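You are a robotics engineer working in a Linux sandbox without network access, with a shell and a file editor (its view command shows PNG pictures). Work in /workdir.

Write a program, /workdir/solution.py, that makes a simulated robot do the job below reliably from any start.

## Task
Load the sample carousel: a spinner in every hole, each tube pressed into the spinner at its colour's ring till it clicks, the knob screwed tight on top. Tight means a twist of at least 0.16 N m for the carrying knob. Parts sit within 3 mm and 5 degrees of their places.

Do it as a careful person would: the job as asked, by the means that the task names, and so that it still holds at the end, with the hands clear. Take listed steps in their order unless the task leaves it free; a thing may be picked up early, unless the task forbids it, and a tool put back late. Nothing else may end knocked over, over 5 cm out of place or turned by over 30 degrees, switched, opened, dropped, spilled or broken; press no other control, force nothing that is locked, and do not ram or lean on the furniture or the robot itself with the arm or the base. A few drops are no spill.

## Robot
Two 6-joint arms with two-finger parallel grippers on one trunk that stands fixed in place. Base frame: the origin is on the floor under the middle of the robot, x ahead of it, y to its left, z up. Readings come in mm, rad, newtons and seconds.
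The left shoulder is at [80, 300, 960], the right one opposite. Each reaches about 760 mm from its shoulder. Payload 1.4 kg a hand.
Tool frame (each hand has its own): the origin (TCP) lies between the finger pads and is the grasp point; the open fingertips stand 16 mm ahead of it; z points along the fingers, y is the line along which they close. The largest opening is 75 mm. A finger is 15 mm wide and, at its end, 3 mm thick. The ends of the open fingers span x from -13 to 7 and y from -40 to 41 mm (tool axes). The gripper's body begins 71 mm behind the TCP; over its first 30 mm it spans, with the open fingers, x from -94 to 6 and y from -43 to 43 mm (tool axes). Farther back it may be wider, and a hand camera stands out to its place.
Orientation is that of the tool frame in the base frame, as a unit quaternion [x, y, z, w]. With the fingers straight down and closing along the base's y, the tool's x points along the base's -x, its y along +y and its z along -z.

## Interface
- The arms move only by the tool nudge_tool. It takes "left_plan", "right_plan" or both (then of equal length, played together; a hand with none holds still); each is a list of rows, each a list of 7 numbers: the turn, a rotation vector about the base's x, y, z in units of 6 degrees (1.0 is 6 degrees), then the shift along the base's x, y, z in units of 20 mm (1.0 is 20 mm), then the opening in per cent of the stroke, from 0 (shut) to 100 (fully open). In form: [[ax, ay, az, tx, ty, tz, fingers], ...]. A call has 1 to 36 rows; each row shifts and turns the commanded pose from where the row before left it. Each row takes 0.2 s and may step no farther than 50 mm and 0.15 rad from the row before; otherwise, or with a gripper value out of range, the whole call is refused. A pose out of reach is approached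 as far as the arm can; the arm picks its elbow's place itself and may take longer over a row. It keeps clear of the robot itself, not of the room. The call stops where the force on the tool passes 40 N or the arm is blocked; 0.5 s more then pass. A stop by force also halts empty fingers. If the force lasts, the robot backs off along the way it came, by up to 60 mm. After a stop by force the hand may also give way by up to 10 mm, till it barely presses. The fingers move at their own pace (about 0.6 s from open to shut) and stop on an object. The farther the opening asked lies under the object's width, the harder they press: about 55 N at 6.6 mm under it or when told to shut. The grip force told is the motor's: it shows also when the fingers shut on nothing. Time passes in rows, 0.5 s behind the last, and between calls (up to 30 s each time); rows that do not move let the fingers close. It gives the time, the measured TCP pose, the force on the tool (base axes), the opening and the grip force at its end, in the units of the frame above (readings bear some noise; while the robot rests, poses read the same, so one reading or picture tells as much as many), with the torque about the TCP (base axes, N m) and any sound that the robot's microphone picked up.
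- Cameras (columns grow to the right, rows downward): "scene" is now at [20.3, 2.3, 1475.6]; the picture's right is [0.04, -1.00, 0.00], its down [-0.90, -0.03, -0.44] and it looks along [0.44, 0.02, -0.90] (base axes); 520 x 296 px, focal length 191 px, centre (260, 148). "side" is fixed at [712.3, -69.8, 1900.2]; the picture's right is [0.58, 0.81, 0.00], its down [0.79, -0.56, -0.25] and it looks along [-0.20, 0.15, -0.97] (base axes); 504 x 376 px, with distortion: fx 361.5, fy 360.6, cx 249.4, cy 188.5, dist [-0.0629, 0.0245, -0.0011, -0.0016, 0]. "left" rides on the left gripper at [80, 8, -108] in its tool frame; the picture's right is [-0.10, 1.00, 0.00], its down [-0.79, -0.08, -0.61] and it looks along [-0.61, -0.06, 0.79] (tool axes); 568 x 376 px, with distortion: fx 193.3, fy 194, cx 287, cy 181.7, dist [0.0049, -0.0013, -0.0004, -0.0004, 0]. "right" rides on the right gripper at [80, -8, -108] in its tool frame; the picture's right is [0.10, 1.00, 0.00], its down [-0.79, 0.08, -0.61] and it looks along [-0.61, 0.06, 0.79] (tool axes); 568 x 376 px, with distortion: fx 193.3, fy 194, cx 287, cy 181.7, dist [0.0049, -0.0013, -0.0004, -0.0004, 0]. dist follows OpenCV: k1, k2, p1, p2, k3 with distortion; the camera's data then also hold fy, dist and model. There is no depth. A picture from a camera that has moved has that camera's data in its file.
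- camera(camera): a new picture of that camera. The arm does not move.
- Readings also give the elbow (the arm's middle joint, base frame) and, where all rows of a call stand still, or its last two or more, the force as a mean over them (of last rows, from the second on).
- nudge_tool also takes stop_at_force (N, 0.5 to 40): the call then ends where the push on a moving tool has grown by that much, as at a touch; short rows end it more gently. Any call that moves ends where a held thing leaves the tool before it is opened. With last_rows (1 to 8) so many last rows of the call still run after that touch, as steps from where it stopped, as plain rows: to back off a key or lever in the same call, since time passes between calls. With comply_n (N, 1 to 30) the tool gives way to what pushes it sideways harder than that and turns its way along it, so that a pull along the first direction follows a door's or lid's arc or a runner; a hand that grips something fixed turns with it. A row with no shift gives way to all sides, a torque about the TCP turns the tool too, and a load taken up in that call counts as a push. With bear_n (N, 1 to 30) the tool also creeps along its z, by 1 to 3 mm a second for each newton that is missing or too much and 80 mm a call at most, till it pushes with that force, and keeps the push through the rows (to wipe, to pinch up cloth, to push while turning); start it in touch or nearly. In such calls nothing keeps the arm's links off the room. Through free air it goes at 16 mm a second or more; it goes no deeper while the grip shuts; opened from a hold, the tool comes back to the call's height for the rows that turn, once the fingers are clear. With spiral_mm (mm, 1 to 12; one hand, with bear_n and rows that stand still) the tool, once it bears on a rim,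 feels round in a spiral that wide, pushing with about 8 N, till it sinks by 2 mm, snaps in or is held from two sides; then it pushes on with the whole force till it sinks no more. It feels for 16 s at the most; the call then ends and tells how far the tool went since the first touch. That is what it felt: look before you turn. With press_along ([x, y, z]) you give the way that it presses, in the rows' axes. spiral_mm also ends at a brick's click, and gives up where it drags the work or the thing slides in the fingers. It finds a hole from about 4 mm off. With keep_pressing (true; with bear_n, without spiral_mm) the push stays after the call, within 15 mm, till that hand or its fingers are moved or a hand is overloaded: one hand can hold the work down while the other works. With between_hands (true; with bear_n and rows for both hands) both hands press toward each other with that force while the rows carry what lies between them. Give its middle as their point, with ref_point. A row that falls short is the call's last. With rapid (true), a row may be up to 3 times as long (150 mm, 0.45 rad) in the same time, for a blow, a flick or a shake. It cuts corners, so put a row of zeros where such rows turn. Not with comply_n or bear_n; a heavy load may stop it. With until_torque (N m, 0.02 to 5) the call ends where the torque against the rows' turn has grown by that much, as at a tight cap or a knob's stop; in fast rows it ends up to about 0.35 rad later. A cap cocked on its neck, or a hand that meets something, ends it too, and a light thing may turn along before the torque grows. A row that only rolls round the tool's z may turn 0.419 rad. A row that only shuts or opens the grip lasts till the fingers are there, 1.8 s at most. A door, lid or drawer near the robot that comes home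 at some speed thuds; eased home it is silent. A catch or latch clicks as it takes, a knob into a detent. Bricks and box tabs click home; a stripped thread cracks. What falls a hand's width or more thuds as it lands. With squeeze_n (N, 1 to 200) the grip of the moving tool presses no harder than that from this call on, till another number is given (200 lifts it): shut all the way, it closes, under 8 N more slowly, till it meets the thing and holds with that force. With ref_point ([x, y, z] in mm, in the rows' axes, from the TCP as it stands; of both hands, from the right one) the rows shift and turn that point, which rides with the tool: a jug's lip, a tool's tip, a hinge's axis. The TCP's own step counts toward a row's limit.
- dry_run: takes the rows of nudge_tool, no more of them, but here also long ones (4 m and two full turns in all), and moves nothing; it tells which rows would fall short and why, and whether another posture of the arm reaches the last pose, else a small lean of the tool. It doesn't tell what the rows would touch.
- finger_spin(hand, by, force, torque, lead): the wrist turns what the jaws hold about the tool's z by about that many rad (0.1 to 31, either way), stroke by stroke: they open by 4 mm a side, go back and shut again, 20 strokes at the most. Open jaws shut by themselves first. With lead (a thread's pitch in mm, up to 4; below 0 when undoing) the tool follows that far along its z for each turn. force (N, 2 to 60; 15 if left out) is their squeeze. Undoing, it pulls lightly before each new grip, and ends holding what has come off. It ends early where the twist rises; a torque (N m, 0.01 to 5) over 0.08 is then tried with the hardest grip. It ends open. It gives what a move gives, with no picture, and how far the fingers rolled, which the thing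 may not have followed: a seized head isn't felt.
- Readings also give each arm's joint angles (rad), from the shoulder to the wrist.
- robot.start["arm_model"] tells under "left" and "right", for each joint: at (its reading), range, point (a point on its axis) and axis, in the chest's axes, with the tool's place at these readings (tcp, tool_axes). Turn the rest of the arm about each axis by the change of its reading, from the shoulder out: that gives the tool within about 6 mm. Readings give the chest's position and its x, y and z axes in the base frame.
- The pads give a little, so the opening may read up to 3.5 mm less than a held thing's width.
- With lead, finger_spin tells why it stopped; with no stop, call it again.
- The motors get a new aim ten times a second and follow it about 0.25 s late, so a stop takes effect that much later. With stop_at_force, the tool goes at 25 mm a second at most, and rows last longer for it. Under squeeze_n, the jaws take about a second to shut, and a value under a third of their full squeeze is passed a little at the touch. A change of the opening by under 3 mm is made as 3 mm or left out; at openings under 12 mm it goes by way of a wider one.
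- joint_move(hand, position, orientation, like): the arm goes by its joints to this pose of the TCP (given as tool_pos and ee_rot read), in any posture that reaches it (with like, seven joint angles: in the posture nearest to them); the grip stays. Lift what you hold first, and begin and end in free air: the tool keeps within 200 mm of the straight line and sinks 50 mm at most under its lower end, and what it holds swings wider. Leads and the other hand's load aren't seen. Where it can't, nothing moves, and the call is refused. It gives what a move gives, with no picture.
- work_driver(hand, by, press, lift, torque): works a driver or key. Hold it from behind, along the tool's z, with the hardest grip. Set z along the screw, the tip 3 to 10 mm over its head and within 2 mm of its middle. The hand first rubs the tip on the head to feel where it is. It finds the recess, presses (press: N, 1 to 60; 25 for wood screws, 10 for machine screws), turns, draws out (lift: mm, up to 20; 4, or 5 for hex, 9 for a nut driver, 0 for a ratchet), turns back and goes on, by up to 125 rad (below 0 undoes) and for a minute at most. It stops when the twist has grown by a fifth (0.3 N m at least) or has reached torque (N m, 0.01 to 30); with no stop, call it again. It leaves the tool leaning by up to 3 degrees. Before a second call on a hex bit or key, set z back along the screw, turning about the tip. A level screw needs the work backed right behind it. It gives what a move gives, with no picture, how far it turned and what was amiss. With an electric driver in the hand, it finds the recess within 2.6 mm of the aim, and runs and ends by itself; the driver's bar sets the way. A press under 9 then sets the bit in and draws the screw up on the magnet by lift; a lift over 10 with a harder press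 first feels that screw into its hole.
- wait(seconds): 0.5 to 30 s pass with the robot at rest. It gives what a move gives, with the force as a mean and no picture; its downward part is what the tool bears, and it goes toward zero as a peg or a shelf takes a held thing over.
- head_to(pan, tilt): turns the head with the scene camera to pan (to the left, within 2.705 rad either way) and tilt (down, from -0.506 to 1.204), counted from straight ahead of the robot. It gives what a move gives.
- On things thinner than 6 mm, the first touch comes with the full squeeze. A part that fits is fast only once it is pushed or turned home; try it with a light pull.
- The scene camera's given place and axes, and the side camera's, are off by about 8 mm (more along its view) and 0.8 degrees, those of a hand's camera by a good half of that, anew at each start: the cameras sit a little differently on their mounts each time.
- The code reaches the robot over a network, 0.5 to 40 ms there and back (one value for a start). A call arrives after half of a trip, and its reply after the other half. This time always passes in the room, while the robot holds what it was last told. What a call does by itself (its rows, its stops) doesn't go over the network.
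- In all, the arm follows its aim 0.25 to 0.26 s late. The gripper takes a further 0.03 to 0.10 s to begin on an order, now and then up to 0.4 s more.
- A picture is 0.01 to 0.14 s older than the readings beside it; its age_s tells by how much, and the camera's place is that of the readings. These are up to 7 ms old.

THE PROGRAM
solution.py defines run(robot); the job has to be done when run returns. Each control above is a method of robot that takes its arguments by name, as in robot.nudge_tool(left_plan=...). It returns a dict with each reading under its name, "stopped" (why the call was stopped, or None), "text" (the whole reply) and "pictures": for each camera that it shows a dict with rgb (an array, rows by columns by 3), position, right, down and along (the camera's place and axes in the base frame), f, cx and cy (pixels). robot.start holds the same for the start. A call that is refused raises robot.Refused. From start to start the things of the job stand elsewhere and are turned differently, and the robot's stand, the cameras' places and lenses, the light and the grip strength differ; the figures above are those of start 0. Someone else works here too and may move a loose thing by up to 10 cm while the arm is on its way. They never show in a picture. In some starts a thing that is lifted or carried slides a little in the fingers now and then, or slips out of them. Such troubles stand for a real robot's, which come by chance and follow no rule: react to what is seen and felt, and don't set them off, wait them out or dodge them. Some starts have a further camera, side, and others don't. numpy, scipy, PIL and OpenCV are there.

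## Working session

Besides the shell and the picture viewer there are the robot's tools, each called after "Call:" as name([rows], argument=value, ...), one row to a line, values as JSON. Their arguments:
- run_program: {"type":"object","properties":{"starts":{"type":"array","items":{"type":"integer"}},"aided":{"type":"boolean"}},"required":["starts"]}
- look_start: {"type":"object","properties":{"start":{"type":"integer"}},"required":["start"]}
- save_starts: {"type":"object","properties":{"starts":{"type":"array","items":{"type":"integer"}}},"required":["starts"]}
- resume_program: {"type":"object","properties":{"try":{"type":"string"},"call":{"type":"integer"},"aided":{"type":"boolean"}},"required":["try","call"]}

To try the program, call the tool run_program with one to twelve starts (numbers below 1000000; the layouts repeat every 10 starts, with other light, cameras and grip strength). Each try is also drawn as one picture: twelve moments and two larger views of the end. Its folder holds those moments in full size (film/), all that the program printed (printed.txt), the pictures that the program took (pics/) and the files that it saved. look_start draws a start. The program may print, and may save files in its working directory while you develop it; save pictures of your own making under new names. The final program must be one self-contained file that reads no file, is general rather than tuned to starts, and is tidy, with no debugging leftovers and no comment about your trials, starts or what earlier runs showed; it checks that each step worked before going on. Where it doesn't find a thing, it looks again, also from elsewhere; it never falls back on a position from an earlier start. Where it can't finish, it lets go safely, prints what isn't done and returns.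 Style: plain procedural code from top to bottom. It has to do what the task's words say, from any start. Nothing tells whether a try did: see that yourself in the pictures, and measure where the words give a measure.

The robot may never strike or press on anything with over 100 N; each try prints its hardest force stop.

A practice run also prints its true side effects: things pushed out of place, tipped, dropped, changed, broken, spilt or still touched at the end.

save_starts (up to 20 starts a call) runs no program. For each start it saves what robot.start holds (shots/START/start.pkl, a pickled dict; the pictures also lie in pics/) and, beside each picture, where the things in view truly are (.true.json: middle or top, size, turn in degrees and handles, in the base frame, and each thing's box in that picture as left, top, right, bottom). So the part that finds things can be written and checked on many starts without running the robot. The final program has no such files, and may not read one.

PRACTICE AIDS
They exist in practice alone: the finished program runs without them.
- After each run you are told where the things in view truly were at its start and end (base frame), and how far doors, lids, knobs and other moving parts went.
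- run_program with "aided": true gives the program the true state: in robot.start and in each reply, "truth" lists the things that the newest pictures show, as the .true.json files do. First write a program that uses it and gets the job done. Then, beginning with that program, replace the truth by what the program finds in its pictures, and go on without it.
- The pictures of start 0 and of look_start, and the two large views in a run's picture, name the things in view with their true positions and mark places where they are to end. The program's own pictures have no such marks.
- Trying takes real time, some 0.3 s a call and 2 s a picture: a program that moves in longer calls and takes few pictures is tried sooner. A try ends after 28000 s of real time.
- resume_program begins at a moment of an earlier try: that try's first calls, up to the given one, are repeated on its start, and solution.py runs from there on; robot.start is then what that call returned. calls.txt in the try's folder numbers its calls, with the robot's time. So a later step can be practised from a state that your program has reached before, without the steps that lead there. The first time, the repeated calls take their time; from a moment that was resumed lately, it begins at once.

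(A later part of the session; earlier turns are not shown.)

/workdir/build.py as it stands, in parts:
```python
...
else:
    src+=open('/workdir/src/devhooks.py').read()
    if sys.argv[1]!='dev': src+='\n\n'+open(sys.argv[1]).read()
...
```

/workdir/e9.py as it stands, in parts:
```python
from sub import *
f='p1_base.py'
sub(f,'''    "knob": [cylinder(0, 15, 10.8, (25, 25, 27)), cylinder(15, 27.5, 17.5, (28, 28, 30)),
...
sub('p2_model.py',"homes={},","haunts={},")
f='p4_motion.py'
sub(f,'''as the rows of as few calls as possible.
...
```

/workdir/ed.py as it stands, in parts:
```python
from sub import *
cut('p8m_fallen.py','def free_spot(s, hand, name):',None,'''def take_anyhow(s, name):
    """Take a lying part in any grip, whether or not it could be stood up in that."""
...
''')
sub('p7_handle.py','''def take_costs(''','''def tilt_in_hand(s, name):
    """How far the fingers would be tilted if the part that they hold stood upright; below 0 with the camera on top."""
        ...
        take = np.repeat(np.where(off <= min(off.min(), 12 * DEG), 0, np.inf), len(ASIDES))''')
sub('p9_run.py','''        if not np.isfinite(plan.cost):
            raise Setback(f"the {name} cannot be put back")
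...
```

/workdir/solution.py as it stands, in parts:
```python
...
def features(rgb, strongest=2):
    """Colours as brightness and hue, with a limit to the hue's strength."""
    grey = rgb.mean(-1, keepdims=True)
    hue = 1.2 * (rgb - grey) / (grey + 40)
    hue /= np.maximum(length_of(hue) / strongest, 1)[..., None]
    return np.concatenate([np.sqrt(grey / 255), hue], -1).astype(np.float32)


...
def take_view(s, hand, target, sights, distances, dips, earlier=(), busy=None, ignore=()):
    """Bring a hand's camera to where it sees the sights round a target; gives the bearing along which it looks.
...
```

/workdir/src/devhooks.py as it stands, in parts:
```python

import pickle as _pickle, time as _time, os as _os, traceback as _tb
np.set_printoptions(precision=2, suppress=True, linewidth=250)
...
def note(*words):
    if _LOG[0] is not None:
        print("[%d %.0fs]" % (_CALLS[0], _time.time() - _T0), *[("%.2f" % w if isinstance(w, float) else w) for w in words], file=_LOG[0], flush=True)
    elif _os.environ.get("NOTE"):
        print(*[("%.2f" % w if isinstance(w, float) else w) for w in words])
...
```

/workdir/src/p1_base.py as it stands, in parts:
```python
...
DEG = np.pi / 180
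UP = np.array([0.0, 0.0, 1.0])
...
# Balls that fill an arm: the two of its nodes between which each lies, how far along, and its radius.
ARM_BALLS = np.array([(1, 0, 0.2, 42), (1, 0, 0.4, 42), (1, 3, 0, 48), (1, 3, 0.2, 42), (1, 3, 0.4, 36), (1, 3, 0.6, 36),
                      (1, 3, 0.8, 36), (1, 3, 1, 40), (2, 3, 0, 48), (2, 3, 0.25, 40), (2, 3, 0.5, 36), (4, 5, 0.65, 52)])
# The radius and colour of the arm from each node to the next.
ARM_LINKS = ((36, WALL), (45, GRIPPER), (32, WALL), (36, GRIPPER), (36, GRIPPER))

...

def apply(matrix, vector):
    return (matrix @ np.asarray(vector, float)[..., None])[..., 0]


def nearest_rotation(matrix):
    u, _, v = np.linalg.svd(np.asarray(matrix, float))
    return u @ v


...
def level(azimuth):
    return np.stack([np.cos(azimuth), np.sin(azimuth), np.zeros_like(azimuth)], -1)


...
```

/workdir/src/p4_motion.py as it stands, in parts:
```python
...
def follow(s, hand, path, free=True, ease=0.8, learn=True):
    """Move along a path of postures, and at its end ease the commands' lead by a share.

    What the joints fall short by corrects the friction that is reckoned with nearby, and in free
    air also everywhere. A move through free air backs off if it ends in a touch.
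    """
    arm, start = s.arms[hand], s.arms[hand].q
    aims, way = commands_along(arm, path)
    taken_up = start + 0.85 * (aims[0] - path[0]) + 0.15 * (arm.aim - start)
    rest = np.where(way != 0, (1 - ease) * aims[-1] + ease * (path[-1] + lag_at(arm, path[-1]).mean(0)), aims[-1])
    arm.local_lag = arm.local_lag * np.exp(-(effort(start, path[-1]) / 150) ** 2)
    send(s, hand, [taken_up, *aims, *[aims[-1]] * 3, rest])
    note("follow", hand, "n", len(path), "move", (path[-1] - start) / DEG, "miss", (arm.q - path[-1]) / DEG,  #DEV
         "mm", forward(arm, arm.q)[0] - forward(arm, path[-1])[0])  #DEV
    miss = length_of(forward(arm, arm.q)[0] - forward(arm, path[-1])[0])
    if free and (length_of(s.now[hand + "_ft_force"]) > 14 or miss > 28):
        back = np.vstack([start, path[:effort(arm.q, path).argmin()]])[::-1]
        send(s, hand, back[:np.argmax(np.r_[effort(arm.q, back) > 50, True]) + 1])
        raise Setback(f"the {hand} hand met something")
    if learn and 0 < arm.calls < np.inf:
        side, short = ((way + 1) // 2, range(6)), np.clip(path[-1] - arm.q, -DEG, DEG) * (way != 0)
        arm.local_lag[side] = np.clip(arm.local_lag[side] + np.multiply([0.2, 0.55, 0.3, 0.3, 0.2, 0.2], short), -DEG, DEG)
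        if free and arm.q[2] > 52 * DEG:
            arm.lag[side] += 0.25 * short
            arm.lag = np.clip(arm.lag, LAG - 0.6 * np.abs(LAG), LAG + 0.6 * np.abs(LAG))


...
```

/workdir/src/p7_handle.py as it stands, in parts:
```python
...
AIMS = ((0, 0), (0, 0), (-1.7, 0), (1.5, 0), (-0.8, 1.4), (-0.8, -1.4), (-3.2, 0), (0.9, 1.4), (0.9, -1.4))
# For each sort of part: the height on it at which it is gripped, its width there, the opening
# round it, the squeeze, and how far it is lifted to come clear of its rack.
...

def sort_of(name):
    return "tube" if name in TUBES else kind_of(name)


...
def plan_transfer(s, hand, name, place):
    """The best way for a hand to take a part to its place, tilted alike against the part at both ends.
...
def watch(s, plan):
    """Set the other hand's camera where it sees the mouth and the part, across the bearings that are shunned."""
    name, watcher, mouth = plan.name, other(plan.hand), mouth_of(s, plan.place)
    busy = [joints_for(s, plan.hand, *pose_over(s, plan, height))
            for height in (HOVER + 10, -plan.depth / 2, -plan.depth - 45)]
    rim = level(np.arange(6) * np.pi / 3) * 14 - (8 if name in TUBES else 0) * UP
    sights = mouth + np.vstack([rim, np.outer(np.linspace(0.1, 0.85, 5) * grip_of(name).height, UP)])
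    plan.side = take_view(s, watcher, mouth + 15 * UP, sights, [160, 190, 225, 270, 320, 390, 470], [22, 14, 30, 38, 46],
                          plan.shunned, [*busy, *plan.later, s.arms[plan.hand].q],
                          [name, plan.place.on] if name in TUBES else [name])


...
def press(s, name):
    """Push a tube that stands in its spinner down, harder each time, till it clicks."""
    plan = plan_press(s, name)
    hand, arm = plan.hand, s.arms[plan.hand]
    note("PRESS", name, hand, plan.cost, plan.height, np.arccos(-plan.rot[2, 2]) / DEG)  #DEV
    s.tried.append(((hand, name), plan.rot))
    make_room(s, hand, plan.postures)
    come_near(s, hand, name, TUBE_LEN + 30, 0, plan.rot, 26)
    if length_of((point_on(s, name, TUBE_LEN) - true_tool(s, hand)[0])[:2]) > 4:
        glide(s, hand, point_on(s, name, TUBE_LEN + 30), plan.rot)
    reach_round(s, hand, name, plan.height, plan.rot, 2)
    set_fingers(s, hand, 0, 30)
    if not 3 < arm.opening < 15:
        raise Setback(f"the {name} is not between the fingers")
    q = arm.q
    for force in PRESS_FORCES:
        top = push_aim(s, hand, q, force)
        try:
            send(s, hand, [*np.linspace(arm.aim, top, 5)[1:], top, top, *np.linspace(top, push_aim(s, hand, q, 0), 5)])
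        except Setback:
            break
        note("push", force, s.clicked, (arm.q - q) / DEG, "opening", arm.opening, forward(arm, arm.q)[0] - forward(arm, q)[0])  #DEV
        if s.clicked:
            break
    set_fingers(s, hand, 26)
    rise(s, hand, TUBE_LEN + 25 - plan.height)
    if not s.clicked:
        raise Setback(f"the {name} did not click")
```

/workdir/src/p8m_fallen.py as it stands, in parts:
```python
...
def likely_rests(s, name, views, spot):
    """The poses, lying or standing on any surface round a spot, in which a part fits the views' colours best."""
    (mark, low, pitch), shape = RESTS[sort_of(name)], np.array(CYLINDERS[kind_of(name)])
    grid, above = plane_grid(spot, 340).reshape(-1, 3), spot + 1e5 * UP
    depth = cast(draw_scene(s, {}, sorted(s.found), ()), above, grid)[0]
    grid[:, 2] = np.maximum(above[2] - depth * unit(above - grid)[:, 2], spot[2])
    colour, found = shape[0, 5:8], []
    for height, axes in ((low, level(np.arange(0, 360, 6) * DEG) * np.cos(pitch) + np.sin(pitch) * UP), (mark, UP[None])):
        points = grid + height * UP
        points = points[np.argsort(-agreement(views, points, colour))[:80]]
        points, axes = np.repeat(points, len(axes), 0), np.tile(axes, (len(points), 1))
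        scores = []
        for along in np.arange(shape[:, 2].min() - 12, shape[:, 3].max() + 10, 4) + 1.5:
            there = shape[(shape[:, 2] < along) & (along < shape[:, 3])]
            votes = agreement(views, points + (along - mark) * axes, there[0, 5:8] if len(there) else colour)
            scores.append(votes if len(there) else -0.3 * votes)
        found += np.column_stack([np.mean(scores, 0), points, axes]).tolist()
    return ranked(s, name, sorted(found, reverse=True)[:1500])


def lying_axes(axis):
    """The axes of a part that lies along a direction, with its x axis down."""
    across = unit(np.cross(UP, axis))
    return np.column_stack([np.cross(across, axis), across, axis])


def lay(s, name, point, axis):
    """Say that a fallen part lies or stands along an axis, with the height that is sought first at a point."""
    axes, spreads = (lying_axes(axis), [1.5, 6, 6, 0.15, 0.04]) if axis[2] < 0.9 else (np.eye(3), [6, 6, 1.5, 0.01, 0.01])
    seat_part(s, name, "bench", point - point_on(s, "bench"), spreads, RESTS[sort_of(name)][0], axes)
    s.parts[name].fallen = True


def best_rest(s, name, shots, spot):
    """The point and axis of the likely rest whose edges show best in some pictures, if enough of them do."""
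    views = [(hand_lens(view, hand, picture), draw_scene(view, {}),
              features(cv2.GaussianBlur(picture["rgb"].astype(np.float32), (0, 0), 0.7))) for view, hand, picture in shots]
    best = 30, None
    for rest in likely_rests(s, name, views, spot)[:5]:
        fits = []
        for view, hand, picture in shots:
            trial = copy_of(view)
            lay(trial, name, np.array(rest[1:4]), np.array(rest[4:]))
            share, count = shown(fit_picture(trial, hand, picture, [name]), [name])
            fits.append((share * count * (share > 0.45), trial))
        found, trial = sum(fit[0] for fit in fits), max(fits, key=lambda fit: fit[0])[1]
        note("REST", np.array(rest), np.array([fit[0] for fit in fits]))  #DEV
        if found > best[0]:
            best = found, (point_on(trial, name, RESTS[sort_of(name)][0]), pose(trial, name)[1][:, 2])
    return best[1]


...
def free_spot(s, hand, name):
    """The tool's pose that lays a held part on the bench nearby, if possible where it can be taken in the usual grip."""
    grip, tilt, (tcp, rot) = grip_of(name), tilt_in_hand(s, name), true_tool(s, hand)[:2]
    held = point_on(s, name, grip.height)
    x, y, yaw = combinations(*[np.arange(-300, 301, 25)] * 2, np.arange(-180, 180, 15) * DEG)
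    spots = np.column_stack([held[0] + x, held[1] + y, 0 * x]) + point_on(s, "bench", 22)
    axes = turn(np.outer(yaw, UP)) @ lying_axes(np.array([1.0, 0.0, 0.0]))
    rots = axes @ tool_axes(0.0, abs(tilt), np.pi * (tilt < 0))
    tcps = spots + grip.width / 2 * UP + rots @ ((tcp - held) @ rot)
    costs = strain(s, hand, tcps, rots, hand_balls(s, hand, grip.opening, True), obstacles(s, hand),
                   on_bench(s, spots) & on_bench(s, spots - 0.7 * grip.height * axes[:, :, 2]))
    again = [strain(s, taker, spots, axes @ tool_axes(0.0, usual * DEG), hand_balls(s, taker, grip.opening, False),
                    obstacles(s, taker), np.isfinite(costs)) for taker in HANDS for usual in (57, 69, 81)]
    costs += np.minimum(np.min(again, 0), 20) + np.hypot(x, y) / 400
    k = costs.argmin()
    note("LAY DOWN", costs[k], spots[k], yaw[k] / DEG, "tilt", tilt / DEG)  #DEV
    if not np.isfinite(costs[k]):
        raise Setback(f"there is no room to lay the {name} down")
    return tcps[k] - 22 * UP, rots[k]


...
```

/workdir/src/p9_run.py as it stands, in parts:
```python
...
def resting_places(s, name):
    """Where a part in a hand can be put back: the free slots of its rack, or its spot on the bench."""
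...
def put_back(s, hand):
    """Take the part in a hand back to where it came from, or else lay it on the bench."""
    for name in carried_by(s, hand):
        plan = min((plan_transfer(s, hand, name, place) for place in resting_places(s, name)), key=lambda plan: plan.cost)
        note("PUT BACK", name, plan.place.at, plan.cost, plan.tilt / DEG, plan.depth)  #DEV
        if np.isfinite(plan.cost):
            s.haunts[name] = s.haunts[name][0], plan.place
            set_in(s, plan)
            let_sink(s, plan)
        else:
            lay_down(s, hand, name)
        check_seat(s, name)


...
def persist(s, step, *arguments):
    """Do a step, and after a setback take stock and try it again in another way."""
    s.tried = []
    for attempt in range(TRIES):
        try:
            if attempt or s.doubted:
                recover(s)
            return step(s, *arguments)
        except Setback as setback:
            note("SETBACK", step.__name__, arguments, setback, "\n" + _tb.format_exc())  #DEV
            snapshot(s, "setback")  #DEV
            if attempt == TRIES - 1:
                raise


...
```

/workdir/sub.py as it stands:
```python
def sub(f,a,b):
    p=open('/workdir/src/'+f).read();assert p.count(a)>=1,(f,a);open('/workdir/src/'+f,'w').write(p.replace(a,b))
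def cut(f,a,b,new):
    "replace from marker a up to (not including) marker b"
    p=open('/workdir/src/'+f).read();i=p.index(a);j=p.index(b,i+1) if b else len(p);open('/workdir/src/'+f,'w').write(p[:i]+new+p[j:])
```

```bash
cd /workdir && cat > /tmp/e.py <<'EOF'
from sub import *
cut('p1_base.py','ARM_BALLS = np.array','# The radius and colour of the arm','''ARM_BALLS = np.array([
    (1, 0, 0.2, 42), (1, 0, 0.4, 42), (1, 3, 0, 48), (1, 3, 0.2, 42), (1, 3, 0.4, 36), (1, 3, 0.6, 36),
    (1, 3, 0.8, 36), (1, 3, 1, 40), (2, 3, 0, 48), (2, 3, 0.25, 40), (2, 3, 0.5, 36), (4, 5, 0.65, 52)])
''')
cut('p1_base.py','def apply(','def nearest_rotation','')
sub('p4_motion.py','''        arm.local_lag[side] = np.clip(arm.local_lag[side] + np.multiply([0.2, 0.55, 0.3, 0.3, 0.2, 0.2], short), -DEG, DEG)
''','''        arm.local_lag[side] = np.clip(arm.local_lag[side] + short * [0.2, 0.55, 0.3, 0.3, 0.2, 0.2], -DEG, DEG)
''')
cut('p7_handle.py','# For each sort of part: the height on it at which it is gripped','def sort_of','''# For each sort of part: the height on it at which it is gripped, its width there, the opening round
# it, the squeeze, how far it is lifted to come clear of its rack, by how much it may miss its mouth,
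# and how deep it has to be in that to count as started.
GRIPS = {
    "spinner": SimpleNamespace(height=66.0, width=25.0, opening=42.0, squeeze=25, lift=62.0, tolerance=0.8, entry=6),
    "tube": SimpleNamespace(height=151.0, width=12.0, opening=32.0, squeeze=25, lift=78.0, tolerance=0.45, entry=6),
    "knob": SimpleNamespace(height=24.0, width=35.0, opening=54.0, squeeze=25, lift=50.0, tolerance=0.6, entry=1)}


''')
sub('p7_handle.py','''    plan.side = take_view(s, watcher, mouth + 15 * UP, sights, [160, 190, 225, 270, 320, 390, 470], [22, 14, 30, 38, 46],
                          plan.shunned, [*busy, *plan.later, s.arms[plan.hand].q],
''','''    plan.side = take_view(s, watcher, mouth + 15 * UP, sights, [160, 190, 225, 270, 320, 390, 470],
                          [22, 14, 30, 38, 46], plan.shunned, [*busy, *plan.later, s.arms[plan.hand].q],
''')
sub('p8m_fallen.py','''    colour, found = shape[0, 5:8], []
    for height, axes in ((low, level(np.arange(0, 360, 6) * DEG) * np.cos(pitch) + np.sin(pitch) * UP), (mark, UP[None])):
''','''    colour, found = shape[0, 5:8], []
    lying = level(np.arange(0, 360, 6) * DEG) * np.cos(pitch) + np.sin(pitch) * UP
    for height, axes in ((low, lying), (mark, UP[None])):
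''')
sub('p8m_fallen.py','''    axes, spreads = (lying_axes(axis), [1.5, 6, 6, 0.15, 0.04]) if axis[2] < 0.9 else (np.eye(3), [6, 6, 1.5, 0.01, 0.01])
''','''    if axis[2] < 0.9:
        axes, spreads = lying_axes(axis), [1.5, 6, 6, 0.15, 0.04]
    else:
        axes, spreads = np.eye(3), [6, 6, 1.5, 0.01, 0.01]
''')
sub('p8m_fallen.py','''              features(cv2.GaussianBlur(picture["rgb"].astype(np.float32), (0, 0), 0.7))) for view, hand, picture in shots]
''','''              features(cv2.GaussianBlur(picture["rgb"].astype(np.float32), (0, 0), 0.7)))
             for view, hand, picture in shots]
''')
sub('p8m_fallen.py','''"""The tool's pose that lays a held part on the bench nearby, if possible where it can be taken in the usual grip."""''','''"""The tool's pose that lays a held part on the bench nearby, if possible where the usual grip can take it."""''')
sub('p9_run.py','''        plan = min((plan_transfer(s, hand, name, place) for place in resting_places(s, name)), key=lambda plan: plan.cost)
''','''        plans = [plan_transfer(s, hand, name, place) for place in resting_places(s, name)]
        plan = min(plans, key=lambda plan: plan.cost)
''')
sub('p9_run.py','''        except Setback as setback:
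            note("SETBACK", step.__name__, arguments, setback, "\\n" + _tb.format_exc())  #DEV
''','''        except Setback:
            note("SETBACK", step.__name__, arguments, _sys.exc_info()[1], "\\n" + _tb.format_exc())  #DEV
''')
sub('devhooks.py','import pickle as _pickle,','import sys as _sys, pickle as _pickle,')
EOF
PYTHONPATH=. python /tmp/e.py && python build.py final && awk 'length>120' solution.py | wc -l && python unused.py && python build.py dev && df -h /workdir | tail -1 && du -sh runs
```

```text
2428 lines
0
unused attrs []
2524 lines
/dev/vda        252G   12G   71G  14% /
9.6G	runs
```

Call:
run_program(starts=[82,83,85,87,88,89,90,92,93,94,95,97])

```text
start 82: the program ran to its end; ended at 2232 s after 1125 calls; force stops 0; side effects: none; picture: runs/030_start82/film.png
truly, at the start (base frame, mm): sample carousel middle [611.0, 26.0, 839.0], turned -87.0 degrees; carousel spinner middle [449.0, 211.0, 783.0], turned 22.0 degrees; carousel spinner middle [431.0, 257.0, 783.0], turned 47.0 degrees; carousel spinner middle [412.0, 304.0, 783.0], turned 72.0 degrees; carousel spinner middle [393.0, 350.0, 783.0], turned 97.0 degrees; carousel spinner middle [499.0, 231.0, 783.0], turned 122.0 degrees; carousel spinner middle [481.0, 278.0, 783.0], turned 147.0 degrees; carousel spinner middle [462.0, 324.0, 783.0], turned 172.0 degrees; carousel spinner middle [443.0, 370.0, 783.0], turned -163.0 degrees; red-capped tube middle [527.0, -250.0, 836.0], turned 7.0 degrees; blue-capped tube middle [470.0, -207.0, 836.0], turned 7.0 degrees; yellow-capped tube middle [517.0, -151.0, 836.0], turned 7.0 degrees; green-capped tube middle [480.0, -306.0, 836.0], turned 7.0 degrees; white-capped tube middle [463.0, -158.0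, 836.0], turned 7.0 degrees; purple-capped tube middle [521.0, -200.0, 836.0], turned 7.0 degrees; orange-capped tube middle [474.0, -257.0, 836.0], turned 7.0 degrees
truly, at the end (base frame, mm): sample carousel middle [610.0, 21.0, 839.0], turned -92.0 degrees; carousel spinner middle [676.0, -9.0, 861.0], turned -7.0 degrees; carousel spinner middle [678.0, 47.0, 861.0], turned -32.0 degrees; carousel spinner middle [580.0, -45.0, 861.0], turned 17.0 degrees; carousel spinner middle [639.0, 87.0, 861.0], turned 46.0 degrees; carousel spinner middle [636.0, -47.0, 861.0], turned 68.0 degrees; carousel spinner middle [544.0, 50.0, 861.0], turned 119.0 degrees; carousel spinner middle [543.0, -4.0, 861.0], turned 117.0 degrees; carousel spinner middle [585.0, 88.0, 861.0], turned 154.0 degrees; red-capped tube middle [544.0, 50.0, 847.0], turned 41.0 degrees; blue-capped tube middle [585.0, 88.0, 847.0], turned 25.0 degrees; yellow-capped tube middle [639.0, 87.0, 847.0], turned 24.0 degrees; green-capped tube middle [678.0, 47.0, 847.0], turned -22.0 degrees; white-capped tube middle [676.0, -9.0, 847.0], turned 80.0 degrees; purple-capped tube middle [636.0, -47.0, 847.0], turned 20.0 degrees; orange-capped tube middle [580.0, -45.0, 847.0], turned 22.0 degrees
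The carousel is loaded and its knob is tight.

start 83: the program ran to its end; ended at 2133 s after 1065 calls; force stops 0; side effects: none; picture: runs/030_start83/film.png
truly, at the start (base frame, mm): sample carousel middle [571.0, 79.0, 839.0], turned -95.0 degrees; carousel spinner middle [393.0, 276.0, 783.0], turned -39.0 degrees; carousel spinner middle [424.0, 315.0, 783.0], turned -14.0 degrees; carousel spinner middle [456.0, 354.0, 783.0], turned 11.0 degrees; carousel spinner middle [487.0, 393.0, 783.0], turned 36.0 degrees; carousel spinner middle [435.0, 243.0, 783.0], turned 61.0 degrees; carousel spinner middle [466.0, 282.0, 783.0], turned 86.0 degrees; carousel spinner middle [498.0, 320.0, 783.0], turned 111.0 degrees; carousel spinner middle [529.0, 359.0, 783.0], turned 136.0 degrees; red-capped tube middle [517.0, -217.0, 836.0], turned -7.0 degrees; blue-capped tube middle [471.0, -162.0, 836.0], turned -7.0 degrees; yellow-capped tube middle [531.0, -118.0, 836.0], turned -7.0 degrees; green-capped tube middle [458.0, -260.0, 836.0], turned -7.0 degrees; white-capped tube middle [477.0, -112.0, 836.0], turned -7.0 degrees; purple-capped tube middle [523.0, -167.0, 836.0], turned -7.0 degrees; orange-capped tube middle [463.0, -211.0, 836.0], turned -7.0 degrees
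truly, at the end (base frame, mm): sample carousel middle [564.0, 76.0, 839.0], turned -100.0 degrees; carousel spinner middle [634.0, 91.0, 861.0], turned -59.0 degrees; carousel spinner middle [625.0, 37.0, 861.0], turned -50.0 degrees; carousel spinner middle [580.0, 6.0, 861.0], turned 4.0 degrees; carousel spinner middle [525.0, 15.0, 861.0], turned -16.0 degrees; carousel spinner middle [603.0, 136.0, 861.0], turned 28.0 degrees; carousel spinner middle [549.0, 146.0, 861.0], turned 47.0 degrees; carousel spinner middle [504.0, 114.0, 861.0], turned 74.0 degrees; carousel spinner middle [494.0, 60.0, 861.0], turned 94.0 degrees; red-capped tube middle [504.0, 114.0, 847.0], turned 21.0 degrees; blue-capped tube middle [549.0, 146.0, 847.0], turned 7.0 degrees; yellow-capped tube middle [603.0, 136.0, 847.0], turned 15.0 degrees; green-capped tube middle [634.0, 91.0, 847.0], turned -28.0 degrees; white-capped tube middle [625.0, 37.0, 847.0], turned 18.0 degrees; purple-capped tube middle [580.0, 6.0, 847.0], turned 47.0 degrees; orange-capped tube middle [525.0, 15.0, 847.0], turned 7.0 degrees
The carousel is loaded and its knob is tight.

start 85: the program ran to its end; ended at 2309 s after 1155 calls; force stops 0; side effects: none; picture: runs/030_start85/film.png
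truly, at the start (base frame, mm): sample carousel middle [605.0, 30.0, 839.0], turned -86.0 degrees; carousel spinner middle [411.0, 224.0, 783.0], turned -5.0 degrees; carousel spinner middle [415.0, 274.0, 783.0], turned 20.0 degrees; carousel spinner middle [420.0, 323.0, 783.0], turned 45.0 degrees; carousel spinner middle [424.0, 373.0, 783.0], turned 70.0 degrees; carousel spinner middle [465.0, 219.0, 783.0], turned 95.0 degrees; carousel spinner middle [469.0, 269.0, 783.0], turned 120.0 degrees; carousel spinner middle [473.0, 319.0, 783.0], turned 145.0 degrees; carousel spinner middle [477.0, 369.0, 783.0], turned 170.0 degrees; red-capped tube middle [431.0, -217.0, 836.0], turned -1.0 degrees; blue-capped tube middle [375.0, -170.0, 836.0], turned 0.0 degrees; yellow-capped tube middle [428.0, -119.0, 836.0], turned 1.0 degrees; green-capped tube middle [380.0, -270.0, 836.0], turned 2.0 degrees; white-capped tube middle [376.0, -118.0, 836.0], turned 1.0 degrees; purple-capped tube middle [431.0, -167.0, 836.0], turned 1.0 degrees; orange-capped tube middle [378.0, -218.0, 836.0], turned 1.0 degrees
truly, at the end (base frame, mm): sample carousel middle [605.0, 28.0, 839.0], turned -88.0 degrees; carousel spinner middle [672.0, 2.0, 861.0], turned -17.0 degrees; carousel spinner middle [630.0, 95.0, 861.0], turned 2.0 degrees; carousel spinner middle [670.0, 57.0, 861.0], turned -5.0 degrees; carousel spinner middle [580.0, -39.0, 861.0], turned 28.0 degrees; carousel spinner middle [634.0, -38.0, 861.0], turned 62.0 degrees; carousel spinner middle [576.0, 93.0, 861.0], turned 97.0 degrees; carousel spinner middle [539.0, -2.0, 861.0], turned 116.0 degrees; carousel spinner middle [538.0, 54.0, 861.0], turned 135.0 degrees; red-capped tube middle [538.0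, 54.0, 847.0], turned 20.0 degrees; blue-capped tube middle [576.0, 93.0, 847.0], turned -22.0 degrees; yellow-capped tube middle [630.0, 95.0, 847.0], turned 26.0 degrees; green-capped tube middle [670.0, 57.0, 847.0], turned -24.0 degrees; white-capped tube middle [672.0, 2.0, 847.0], turned 23.0 degrees; purple-capped tube middle [634.0, -38.0, 847.0], turned 79.0 degrees; orange-capped tube middle [580.0, -39.0, 847.0], turned 3.0 degrees
The carousel is loaded and its knob is tight.

start 87: the program ran to its end; ended at 2088 s after 1059 calls; force stops 0; side effects: none; picture: runs/030_start87/film.png
truly, at the start (base frame, mm): sample carousel middle [589.0, 31.0, 839.0], turned -87.0 degrees; carousel spinner middle [425.0, 229.0, 783.0], turned -7.0 degrees; carousel spinner middle [431.0, 279.0, 783.0], turned 18.0 degrees; carousel spinner middle [437.0, 329.0, 783.0], turned 43.0 degrees; carousel spinner middle [443.0, 378.0, 783.0], turned 68.0 degrees; carousel spinner middle [479.0, 223.0, 783.0], turned 93.0 degrees; carousel spinner middle [485.0, 272.0, 783.0], turned 118.0 degrees; carousel spinner middle [491.0, 322.0, 783.0], turned 143.0 degrees; carousel spinner middle [497.0, 372.0, 783.0], turned 168.0 degrees; red-capped tube middle [518.0, -262.0, 836.0], turned 35.0 degrees; blue-capped tube middle [447.0, -251.0, 836.0], turned 35.0 degrees; yellow-capped tube middle [462.0, -179.0, 836.0], turned 35.0 degrees; green-capped tube middle [502.0, -334.0, 836.0], turned 35.0 degrees; white-capped tube middle [418.0, -210.0, 836.0], turned 35.0 degrees; purple-capped tube middle [489.0, -221.0, 836.0], turned 35.0 degrees; orange-capped tube middle [474.0, -293.0, 836.0], turned 35.0 degrees
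truly, at the end (base frame, mm): sample carousel middle [586.0, 30.0, 839.0], turned -90.0 degrees; carousel spinner middle [653.0, 3.0, 861.0], turned -19.0 degrees; carousel spinner middle [652.0, 58.0, 861.0], turned -31.0 degrees; carousel spinner middle [613.0, 96.0, 861.0], turned 26.0 degrees; carousel spinner middle [558.0, 96.0, 861.0], turned 33.0 degrees; carousel spinner middle [613.0, -36.0, 861.0], turned 63.0 degrees; carousel spinner middle [558.0, -36.0, 861.0], turned 96.0 degrees; carousel spinner middle [520.0, 57.0, 861.0], turned 115.0 degrees; carousel spinner middle [520.0, 1.0, 861.0], turned 126.0 degrees; red-capped tube middle [520.0, 57.0, 847.0], turned 64.0 degrees; blue-capped tube middle [558.0, 96.0, 847.0], turned 57.0 degrees; yellow-capped tube middle [613.0, 96.0, 847.0], turned 64.0 degrees; green-capped tube middle [652.0, 58.0, 847.0], turned 53.0 degrees; white-capped tube middle [653.0, 3.0, 847.0], turned 48.0 degrees; purple-capped tube middle [613.0, -36.0, 847.0], turned 98.0 degrees; orange-capped tube middle [558.0, -36.0, 847.0], turned 58.0 degrees
The carousel is loaded and its knob is tight.

start 88: the program ran to its end; ended at 2103 s after 1022 calls; force stops 0; side effects: none; picture: runs/030_start88/film.png
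truly, at the start (base frame, mm): sample carousel middle [584.0, 59.0, 839.0], turned -90.0 degrees; carousel spinner middle [472.0, 210.0, 783.0], turned 11.0 degrees; carousel spinner middle [463.0, 259.0, 783.0], turned 36.0 degrees; carousel spinner middle [454.0, 308.0, 783.0], turned 61.0 degrees; carousel spinner middle [444.0, 357.0, 783.0], turned 86.0 degrees; carousel spinner middle [525.0, 220.0, 783.0], turned 111.0 degrees; carousel spinner middle [516.0, 269.0, 783.0], turned 136.0 degrees; carousel spinner middle [507.0, 318.0, 783.0], turned 161.0 degrees; carousel spinner middle [498.0, 367.0, 783.0], turned -174.0 degrees; red-capped tube middle [477.0, -226.0, 836.0], turned 32.0 degrees; blue-capped tube middle [407.0, -212.0, 836.0], turned 32.0 degrees; yellow-capped tube middle [427.0, -141.0, 836.0], turned 32.0 degrees; green-capped tube middle [458.0, -297.0, 836.0], turned 32.0 degrees; white-capped tube middle [381.0, -169.0, 836.0], turned 32.0 degrees; purple-capped tube middle [451.0, -184.0, 836.0], turned 32.0 degrees; orange-capped tube middle [431.0, -255.0, 836.0], turned 32.0 degrees
truly, at the end (base frame, mm): sample carousel middle [583.0, 59.0, 839.0], turned -90.0 degrees; carousel spinner middle [611.0, -7.0, 861.0], turned 31.0 degrees; carousel spinner middle [611.0, 126.0, 861.0], turned 9.0 degrees; carousel spinner middle [650.0, 32.0, 861.0], turned 21.0 degrees; carousel spinner middle [517.0, 31.0, 861.0], turned 95.0 degrees; carousel spinner middle [517.0, 86.0, 861.0], turned 97.0 degrees; carousel spinner middle [555.0, -7.0, 861.0], turned 128.0 degrees; carousel spinner middle [556.0, 125.0, 861.0], turned 156.0 degrees; red-capped tube middle [517.0, 86.0, 847.0], turned 62.0 degrees; blue-capped tube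 middle [556.0, 125.0, 847.0], turned 79.0 degrees; yellow-capped tube middle [611.0, 126.0, 847.0], turned 63.0 degrees; green-capped tube middle [650.0, 87.0, 847.0], turned 64.0 degrees; white-capped tube middle [650.0, 32.0, 847.0], turned 105.0 degrees; purple-capped tube middle [611.0, -7.0, 847.0], turned 94.0 degrees; orange-capped tube middle [555.0, -7.0, 847.0], turned 54.0 degrees; black-capped tube middle [517.0, 31.0, 847.0], turned 62.0 degrees
The carousel is loaded and its knob is tight.

start 89: the program ran to its end; ended at 1951 s after 964 calls; force stops 0; side effects: none; picture: runs/030_start89/film.png
truly, at the start (base frame, mm): sample carousel middle [364.0, 433.0, 839.0], turned -48.0 degrees; carousel spinner middle [216.0, 563.0, 783.0], turned 31.0 degrees; carousel spinner middle [190.0, 606.0, 783.0], turned 56.0 degrees; carousel spinner middle [164.0, 649.0, 783.0], turned 81.0 degrees; carousel spinner middle [138.0, 692.0, 783.0], turned 106.0 degrees; carousel spinner middle [262.0, 591.0, 783.0], turned 131.0 degrees; carousel spinner middle [236.0, 634.0, 783.0], turned 156.0 degrees; carousel spinner middle [211.0, 677.0, 783.0], turned -179.0 degrees; carousel spinner middle [185.0, 720.0, 783.0], turned -154.0 degrees; red-capped tube middle [496.0, 159.0, 836.0], turned 22.0 degrees; blue-capped tube middle [429.0, 184.0, 836.0], turned 22.0 degrees; yellow-capped tube middle [460.0, 251.0, 836.0], turned 22.0 degrees; green-capped tube middle [465.0, 92.0, 836.0], turned 22.0 degrees; white-capped tube middle [410.0, 231.0, 836.0], turned 22.0 degrees; purple-capped tube middle [477.0, 205.0, 836.0], turned 22.0 degrees; orange-capped tube middle [446.0, 138.0, 836.0], turned 22.0 degrees
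truly, at the end (base frame, mm): sample carousel middle [364.0, 433.0, 839.0], turned -48.0 degrees; carousel spinner middle [395.0, 498.0, 861.0], turned 41.0 degrees; carousel spinner middle [432.0, 457.0, 861.0], turned 2.0 degrees; carousel spinner middle [429.0, 402.0, 861.0], turned -6.0 degrees; carousel spinner middle [388.0, 365.0, 861.0], turned 32.0 degrees; carousel spinner middle [340.0, 500.0, 861.0], turned 112.0 degrees; carousel spinner middle [299.0, 464.0, 861.0], turned 109.0 degrees; carousel spinner middle [296.0, 408.0, 861.0], turned 118.0 degrees; carousel spinner middle [334.0, 367.0, 861.0], turned 149.0 degrees; red-capped tube middle [296.0, 408.0, 847.0], turned 61.0 degrees; blue-capped tube middle [299.0, 464.0, 847.0], turned 71.0 degrees; yellow-capped tube middle [340.0, 500.0, 847.0], turned 63.0 degrees; green-capped tube middle [395.0, 498.0, 847.0], turned 102.0 degrees; white-capped tube middle [432.0, 457.0, 847.0], turned 61.0 degrees; purple-capped tube middle [429.0, 402.0, 847.0], turned 36.0 degrees; orange-capped tube middle [388.0, 365.0, 847.0], turned 56.0 degrees
The carousel is loaded and its knob is tight.

start 90: the program ran to its end; ended at 2057 s after 1041 calls; force stops 0; side effects: none; picture: runs/030_start90/film.png
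truly, at the start (base frame, mm): sample carousel middle [583.0, 21.0, 839.0], turned -91.0 degrees; carousel spinner middle [498.0, 190.0, 783.0], turned 16.0 degrees; carousel spinner middle [484.0, 238.0, 783.0], turned 41.0 degrees; carousel spinner middle [470.0, 286.0, 783.0], turned 66.0 degrees; carousel spinner middle [457.0, 334.0, 783.0], turned 91.0 degrees; carousel spinner middle [549.0, 204.0, 783.0], turned 116.0 degrees; carousel spinner middle [536.0, 252.0, 783.0], turned 141.0 degrees; carousel spinner middle [522.0, 300.0, 783.0], turned 166.0 degrees; carousel spinner middle [509.0, 349.0, 783.0], turned -169.0 degrees; red-capped tube middle [479.0, -233.0, 836.0], turned 17.0 degrees; blue-capped tube middle [414.0, -200.0, 836.0], turned 17.0 degrees; yellow-capped tube middle [451.0, -137.0, 836.0], turned 17.0 degrees; green-capped tube middle [441.0, -296.0, 836.0], turned 17.0 degrees; white-capped tube middle [400.0, -153.0, 836.0], turned 17.0 degrees; purple-capped tube middle [464.0, -185.0, 836.0], turned 17.0 degrees; orange-capped tube middle [427.0, -248.0, 836.0], turned 17.0 degrees
truly, at the end (base frame, mm): sample carousel middle [593.0, -85.0, 839.0], turned -99.0 degrees; carousel spinner middle [654.0, -123.0, 861.0], turned 0.0 degrees; carousel spinner middle [610.0, -155.0, 861.0], turned 18.0 degrees; carousel spinner middle [663.0, -69.0, 861.0], turned -10.0 degrees; carousel spinner middle [631.0, -24.0, 861.0], turned 42.0 degrees; carousel spinner middle [532.0, -47.0, 861.0], turned 78.0 degrees; carousel spinner middle [523.0, -102.0, 861.0], turned 76.0 degrees; carousel spinner middle [576.0, -15.0, 861.0], turned 108.0 degrees; carousel spinner middle [555.0, -146.0, 861.0], turned 135.0 degrees; red-capped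 tube middle [532.0, -47.0, 847.0], turned 26.0 degrees; blue-capped tube middle [576.0, -15.0, 847.0], turned 25.0 degrees; yellow-capped tube middle [631.0, -24.0, 847.0], turned -7.0 degrees; green-capped tube middle [663.0, -69.0, 847.0], turned 17.0 degrees; purple-capped tube middle [610.0, -155.0, 847.0], turned 6.0 degrees; orange-capped tube middle [555.0, -146.0, 847.0], turned 4.0 degrees; black-capped tube middle [523.0, -102.0, 847.0], turned 28.0 degrees
The carousel is loaded and its knob is tight.

start 92: the program ran to its end; ended at 2100 s after 1074 calls; force stops 0; side effects: none; picture: runs/030_start92/film.png
truly, at the start (base frame, mm): sample carousel middle [611.0, 26.0, 839.0], turned -87.0 degrees; carousel spinner middle [449.0, 211.0, 783.0], turned 22.0 degrees; carousel spinner middle [431.0, 257.0, 783.0], turned 47.0 degrees; carousel spinner middle [412.0, 304.0, 783.0], turned 72.0 degrees; carousel spinner middle [393.0, 350.0, 783.0], turned 97.0 degrees; carousel spinner middle [499.0, 231.0, 783.0], turned 122.0 degrees; carousel spinner middle [481.0, 278.0, 783.0], turned 147.0 degrees; carousel spinner middle [462.0, 324.0, 783.0], turned 172.0 degrees; carousel spinner middle [443.0, 370.0, 783.0], turned -163.0 degrees; red-capped tube middle [527.0, -250.0, 836.0], turned 7.0 degrees; blue-capped tube middle [470.0, -207.0, 836.0], turned 7.0 degrees; yellow-capped tube middle [517.0, -151.0, 836.0], turned 7.0 degrees; green-capped tube middle [480.0, -306.0, 836.0], turned 7.0 degrees; white-capped tube middle [463.0, -158.0, 836.0], turned 7.0 degrees; purple-capped tube middle [521.0, -200.0, 836.0], turned 7.0 degrees; orange-capped tube middle [474.0, -257.0, 836.0], turned 7.0 degrees
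truly, at the end (base frame, mm): sample carousel middle [605.0, 24.0, 839.0], turned -92.0 degrees; carousel spinner middle [671.0, -6.0, 861.0], turned -8.0 degrees; carousel spinner middle [673.0, 49.0, 861.0], turned -39.0 degrees; carousel spinner middle [575.0, -41.0, 861.0], turned 18.0 degrees; carousel spinner middle [635.0, 89.0, 861.0], turned 47.0 degrees; carousel spinner middle [631.0, -43.0, 861.0], turned 68.0 degrees; carousel spinner middle [540.0, 53.0, 861.0], turned 118.0 degrees; carousel spinner middle [538.0, -1.0, 861.0], turned 117.0 degrees; carousel spinner middle [580.0, 91.0, 861.0], turned 153.0 degrees; red-capped tube middle [540.0, 53.0, 847.0], turned 31.0 degrees; blue-capped tube middle [580.0, 91.0, 847.0], turned 24.0 degrees; yellow-capped tube middle [635.0, 89.0, 847.0], turned 26.0 degrees; green-capped tube middle [673.0, 49.0, 847.0], turned -27.0 degrees; white-capped tube middle [671.0, -6.0, 847.0], turned 78.0 degrees; purple-capped tube middle [631.0, -43.0, 847.0], turned 20.0 degrees; orange-capped tube middle [575.0, -41.0, 847.0], turned 23.0 degrees
The carousel is loaded and its knob is tight.

start 93: the program ran to its end; ended at 2222 s after 1118 calls; force stops 0; side effects: none; picture: runs/030_start93/film.png
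truly, at the start (base frame, mm): sample carousel middle [571.0, 79.0, 839.0], turned -95.0 degrees; carousel spinner middle [393.0, 276.0, 783.0], turned -39.0 degrees; carousel spinner middle [424.0, 315.0, 783.0], turned -14.0 degrees; carousel spinner middle [456.0, 354.0, 783.0], turned 11.0 degrees; carousel spinner middle [487.0, 393.0, 783.0], turned 36.0 degrees; carousel spinner middle [435.0, 243.0, 783.0], turned 61.0 degrees; carousel spinner middle [466.0, 282.0, 783.0], turned 86.0 degrees; carousel spinner middle [498.0, 320.0, 783.0], turned 111.0 degrees; carousel spinner middle [529.0, 359.0, 783.0], turned 136.0 degrees; red-capped tube middle [517.0, -217.0, 836.0], turned -7.0 degrees; blue-capped tube middle [471.0, -162.0, 836.0], turned -7.0 degrees; yellow-capped tube middle [531.0, -118.0, 836.0], turned -7.0 degrees; green-capped tube middle [458.0, -260.0, 836.0], turned -7.0 degrees; white-capped tube middle [477.0, -112.0, 836.0], turned -7.0 degrees; purple-capped tube middle [523.0, -167.0, 836.0], turned -7.0 degrees; orange-capped tube middle [463.0, -211.0, 836.0], turned -7.0 degrees
truly, at the end (base frame, mm): sample carousel middle [571.0, 79.0, 839.0], turned -95.0 degrees; carousel spinner middle [640.0, 100.0, 861.0], turned -55.0 degrees; carousel spinner middle [634.0, 46.0, 861.0], turned -47.0 degrees; carousel spinner middle [592.0, 10.0, 861.0], turned 6.0 degrees; carousel spinner middle [537.0, 16.0, 861.0], turned -7.0 degrees; carousel spinner middle [604.0, 143.0, 861.0], turned 33.0 degrees; carousel spinner middle [549.0, 148.0, 861.0], turned 70.0 degrees; carousel spinner middle [507.0, 112.0, 861.0], turned 79.0 degrees; carousel spinner middle [503.0, 57.0, 861.0], turned 106.0 degrees; red-capped tube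 middle [507.0, 112.0, 847.0], turned 26.0 degrees; blue-capped tube middle [549.0, 148.0, 847.0], turned 10.0 degrees; yellow-capped tube middle [604.0, 143.0, 847.0], turned 20.0 degrees; green-capped tube middle [640.0, 100.0, 847.0], turned -30.0 degrees; white-capped tube middle [634.0, 46.0, 847.0], turned 26.0 degrees; purple-capped tube middle [592.0, 10.0, 847.0], turned 51.0 degrees; orange-capped tube middle [537.0, 16.0, 847.0], turned 16.0 degrees
The carousel is loaded and its knob is tight.

start 94: the program ran to its end; ended at 2125 s after 1014 calls; force stops 0; side effects: none; picture: runs/030_start94/film.png
truly, at the start (base frame, mm): sample carousel middle [616.0, 48.0, 839.0], turned -93.0 degrees; carousel spinner middle [511.0, 241.0, 783.0], turned 21.0 degrees; carousel spinner middle [493.0, 288.0, 783.0], turned 46.0 degrees; carousel spinner middle [475.0, 334.0, 783.0], turned 71.0 degrees; carousel spinner middle [457.0, 381.0, 783.0], turned 96.0 degrees; carousel spinner middle [561.0, 260.0, 783.0], turned 121.0 degrees; carousel spinner middle [543.0, 307.0, 783.0], turned 146.0 degrees; carousel spinner middle [526.0, 354.0, 783.0], turned 171.0 degrees; carousel spinner middle [508.0, 400.0, 783.0], turned -164.0 degrees; red-capped tube middle [521.0, -285.0, 836.0], turned 3.0 degrees; blue-capped tube middle [466.0, -238.0, 836.0], turned 3.0 degrees; yellow-capped tube middle [517.0, -185.0, 836.0], turned 3.0 degrees; green-capped tube middle [469.0, -338.0, 836.0], turned 3.0 degrees; white-capped tube middle [463.0, -188.0, 836.0], turned 3.0 degrees; purple-capped tube middle [517.0, -235.0, 836.0], turned 3.0 degrees; orange-capped tube middle [466.0, -288.0, 836.0], turned 3.0 degrees
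truly, at the end (base frame, mm): sample carousel middle [611.0, 47.0, 839.0], turned -98.0 degrees; carousel spinner middle [673.0, 10.0, 861.0], turned 2.0 degrees; carousel spinner middle [629.0, -23.0, 861.0], turned 39.0 degrees; carousel spinner middle [647.0, 108.0, 861.0], turned 34.0 degrees; carousel spinner middle [681.0, 65.0, 861.0], turned 22.0 degrees; carousel spinner middle [542.0, 28.0, 861.0], turned 91.0 degrees; carousel spinner middle [549.0, 83.0, 861.0], turned 107.0 degrees; carousel spinner middle [575.0, -15.0, 861.0], turned 112.0 degrees; carousel spinner middle [593.0, 116.0, 861.0], turned 153.0 degrees; red-capped tube middle [549.0, 83.0, 847.0], turned 37.0 degrees; blue-capped tube middle [593.0, 116.0, 847.0], turned 26.0 degrees; yellow-capped tube middle [647.0, 108.0, 847.0], turned 23.0 degrees; green-capped tube middle [681.0, 65.0, 847.0], turned -3.0 degrees; white-capped tube middle [673.0, 10.0, 847.0], turned 65.0 degrees; purple-capped tube middle [629.0, -23.0, 847.0], turned 72.0 degrees; orange-capped tube middle [575.0, -15.0, 847.0], turned 26.0 degrees
The carousel is loaded and its knob is tight.

start 95: the simulator could not run this start; take another

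start 97: the program ran to its end; ended at 2111 s after 1068 calls; force stops 0; side effects: none; picture: runs/030_start97/film.png
truly, at the start (base frame, mm): sample carousel middle [589.0, 31.0, 839.0], turned -87.0 degrees; carousel spinner middle [425.0, 229.0, 783.0], turned -7.0 degrees; carousel spinner middle [431.0, 279.0, 783.0], turned 18.0 degrees; carousel spinner middle [437.0, 329.0, 783.0], turned 43.0 degrees; carousel spinner middle [443.0, 378.0, 783.0], turned 68.0 degrees; carousel spinner middle [479.0, 223.0, 783.0], turned 93.0 degrees; carousel spinner middle [485.0, 272.0, 783.0], turned 118.0 degrees; carousel spinner middle [491.0, 322.0, 783.0], turned 143.0 degrees; carousel spinner middle [497.0, 372.0, 783.0], turned 168.0 degrees; red-capped tube middle [518.0, -262.0, 836.0], turned 35.0 degrees; blue-capped tube middle [447.0, -251.0, 836.0], turned 35.0 degrees; yellow-capped tube middle [462.0, -179.0, 836.0], turned 35.0 degrees; green-capped tube middle [502.0, -334.0, 836.0], turned 35.0 degrees; white-capped tube middle [418.0, -210.0, 836.0], turned 35.0 degrees; purple-capped tube middle [489.0, -221.0, 836.0], turned 35.0 degrees; orange-capped tube middle [474.0, -293.0, 836.0], turned 35.0 degrees
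truly, at the end (base frame, mm): sample carousel middle [583.0, 30.0, 839.0], turned -92.0 degrees; carousel spinner middle [650.0, 0.0, 861.0], turned -17.0 degrees; carousel spinner middle [651.0, 55.0, 861.0], turned -41.0 degrees; carousel spinner middle [613.0, 95.0, 861.0], turned 23.0 degrees; carousel spinner middle [554.0, -36.0, 861.0], turned 28.0 degrees; carousel spinner middle [609.0, -38.0, 861.0], turned 64.0 degrees; carousel spinner middle [558.0, 96.0, 861.0], turned 94.0 degrees; carousel spinner middle [516.0, 4.0, 861.0], turned 113.0 degrees; carousel spinner middle [518.0, 59.0, 861.0], turned 126.0 degrees; red-capped tube middle [518.0, 59.0, 847.0], turned 56.0 degrees; blue-capped tube middle [558.0, 96.0, 847.0], turned 57.0 degrees; yellow-capped tube middle [613.0, 95.0, 847.0], turned 60.0 degrees; green-capped tube middle [651.0, 55.0, 847.0], turned 32.0 degrees; white-capped tube middle [650.0, 0.0, 847.0], turned 27.0 degrees; purple-capped tube middle [609.0, -38.0, 847.0], turned 30.0 degrees; orange-capped tube middle [554.0, -36.0, 847.0], turned 42.0 degrees
The carousel is loaded and its knob is tight.
```

```bash
cd /workdir; for d in runs/030_*; do [ -f $d/log.txt ] || continue; echo "== $d $(grep -c 'snap' $d/log.txt) clicks; thuds $(grep -c -i 'thud' $d/log.txt); $(grep 'KNOB' $d/log.txt | tail -1)"; grep -E "SETBACK|BLIND|DISAGREE|REFUSED|crack" $d/log.txt | cut -c1-170 | head -8; grep "piece" $d/log.txt | tail -1 | cut -c1-110; done; ls runs/030_start90
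```

```text
== runs/030_start82 8 clicks; thuds 0; [1122 3746s] KNOB 0.25
[651 2248s] BLIND
[959 3254s] SETBACK tighten_knob () the carousel is not where it was 
[1117 3739s] piece [-0.11, -0.01, 0.56] F [4.8, -0.8, -0.2] dragged 4.16 [611.99  34.29] open 34.80 short [1.3
== runs/030_start83 8 clicks; thuds 0; [1063 3856s] KNOB 0.63
[458 1615s] SETBACK load_tube (5,) no free way for the left arm 
[1058 3848s] piece [-0.28, -0.08, 0.36] F [-0.5, -3.1, 0.1] dragged 5.74 [563.49  65.52] open 34.20 short [ 2.
== runs/030_start85 8 clicks; thuds 0; [1152 3939s] KNOB 0.73
[344 1195s] SETBACK load_tube (4,) the tube rack is not where it was 
[406 1410s] SETBACK press ('white tube',) the fingers did not get round the white tube 
[888 3081s] SETBACK tighten_knob () the knob is not between the fingers 
[1147 3930s] piece [-0.04, 0.14, 0.61] F [6.6, 1.2, -0.6] dragged 2.93 [607.91  15.23] open 34.10 short [ 1.57
== runs/030_start87 8 clicks; thuds 0; [1057 3501s] KNOB 0.59
[433 1422s] DISAGREE
[1052 3492s] piece [-0.23, 0.03, 0.54] F [2.4, -4.4, -0.6] dragged 2.42 [603.79  41.71] open 34.20 short [-1.9
== runs/030_start88 8 clicks; thuds 0; [1020 3637s] KNOB 0.58
[1015 3628s] piece [-0.1, 0.0, 0.31] F [3.2, -3.7, -0.4] dragged 0.01 [587.77  65.69] open 34.60 short [-0.79 
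== runs/030_start89 8 clicks; thuds 0; [962 3593s] KNOB 0.56
[957 3585s] piece [-0.1, -0.13, 0.67] F [2.4, -2.1, -0.9] dragged 0.23 [370.04 428.57] open 34.70 short [-0.68
== runs/030_start90 8 clicks; thuds 0; [1038 3520s] KNOB 0.41
[1033 3512s] piece [-0.18, -0.26, 0.33] F [1.2, -5.0, 0.2] dragged 7.88 [589.2  -85.38] open 34.70 short [ 0.9
== runs/030_start92 8 clicks; thuds 0; [1071 3603s] KNOB 0.34
[606 2053s] BLIND
[1066 3594s] piece [-0.01, 0.08, 0.6] F [8.7, -5.6, -1.0] dragged 2.08 [607.03  39.01] open 33.80 short [-3.9 
== runs/030_start93 8 clicks; thuds 0; [1116 3819s] KNOB 0.29
[463 1593s] SETBACK load_tube (5,) no free way for the left arm 
[764 2744s] SETBACK start_knob () the knob is not where it was 
[834 2958s] SETBACK tighten_knob () the carousel is not where it was 
[885 3101s] SETBACK tighten_knob () the right arm stopped: stopped in row 1 (right hand): the held thing left the tool; the commanded pose is now the measured one 
[1111 3811s] piece [-0.08, -0.05, 0.32] F [4.4, -2.7, 0.2] dragged 0.03 [570.06  68.14] open 34.50 short [-2.3
== runs/030_start94 8 clicks; thuds 0; [1011 3476s] KNOB 0.70
[1006 3468s] piece [-0.23, -0.03, 0.33] F [1.4, -3.1, -1.1] dragged 5.12 [604.63  44.15] open 34.30 short [ 0.
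== runs/030_start97 8 clicks; thuds 0; [1065 3565s] KNOB 0.49
[361 1188s] SETBACK press ('white tube',) the right hand met something 
[620 2076s] BLIND
[1060 3557s] piece [-0.18, 0.05, 0.36] F [3.9, -3.6, -1.3] dragged 1.74 [602.22  40.73] open 34.50 short [-0.5
calls.pkl
calls.txt
film
film.png
log.txt
pics
printed.txt
snap
solution.py
```

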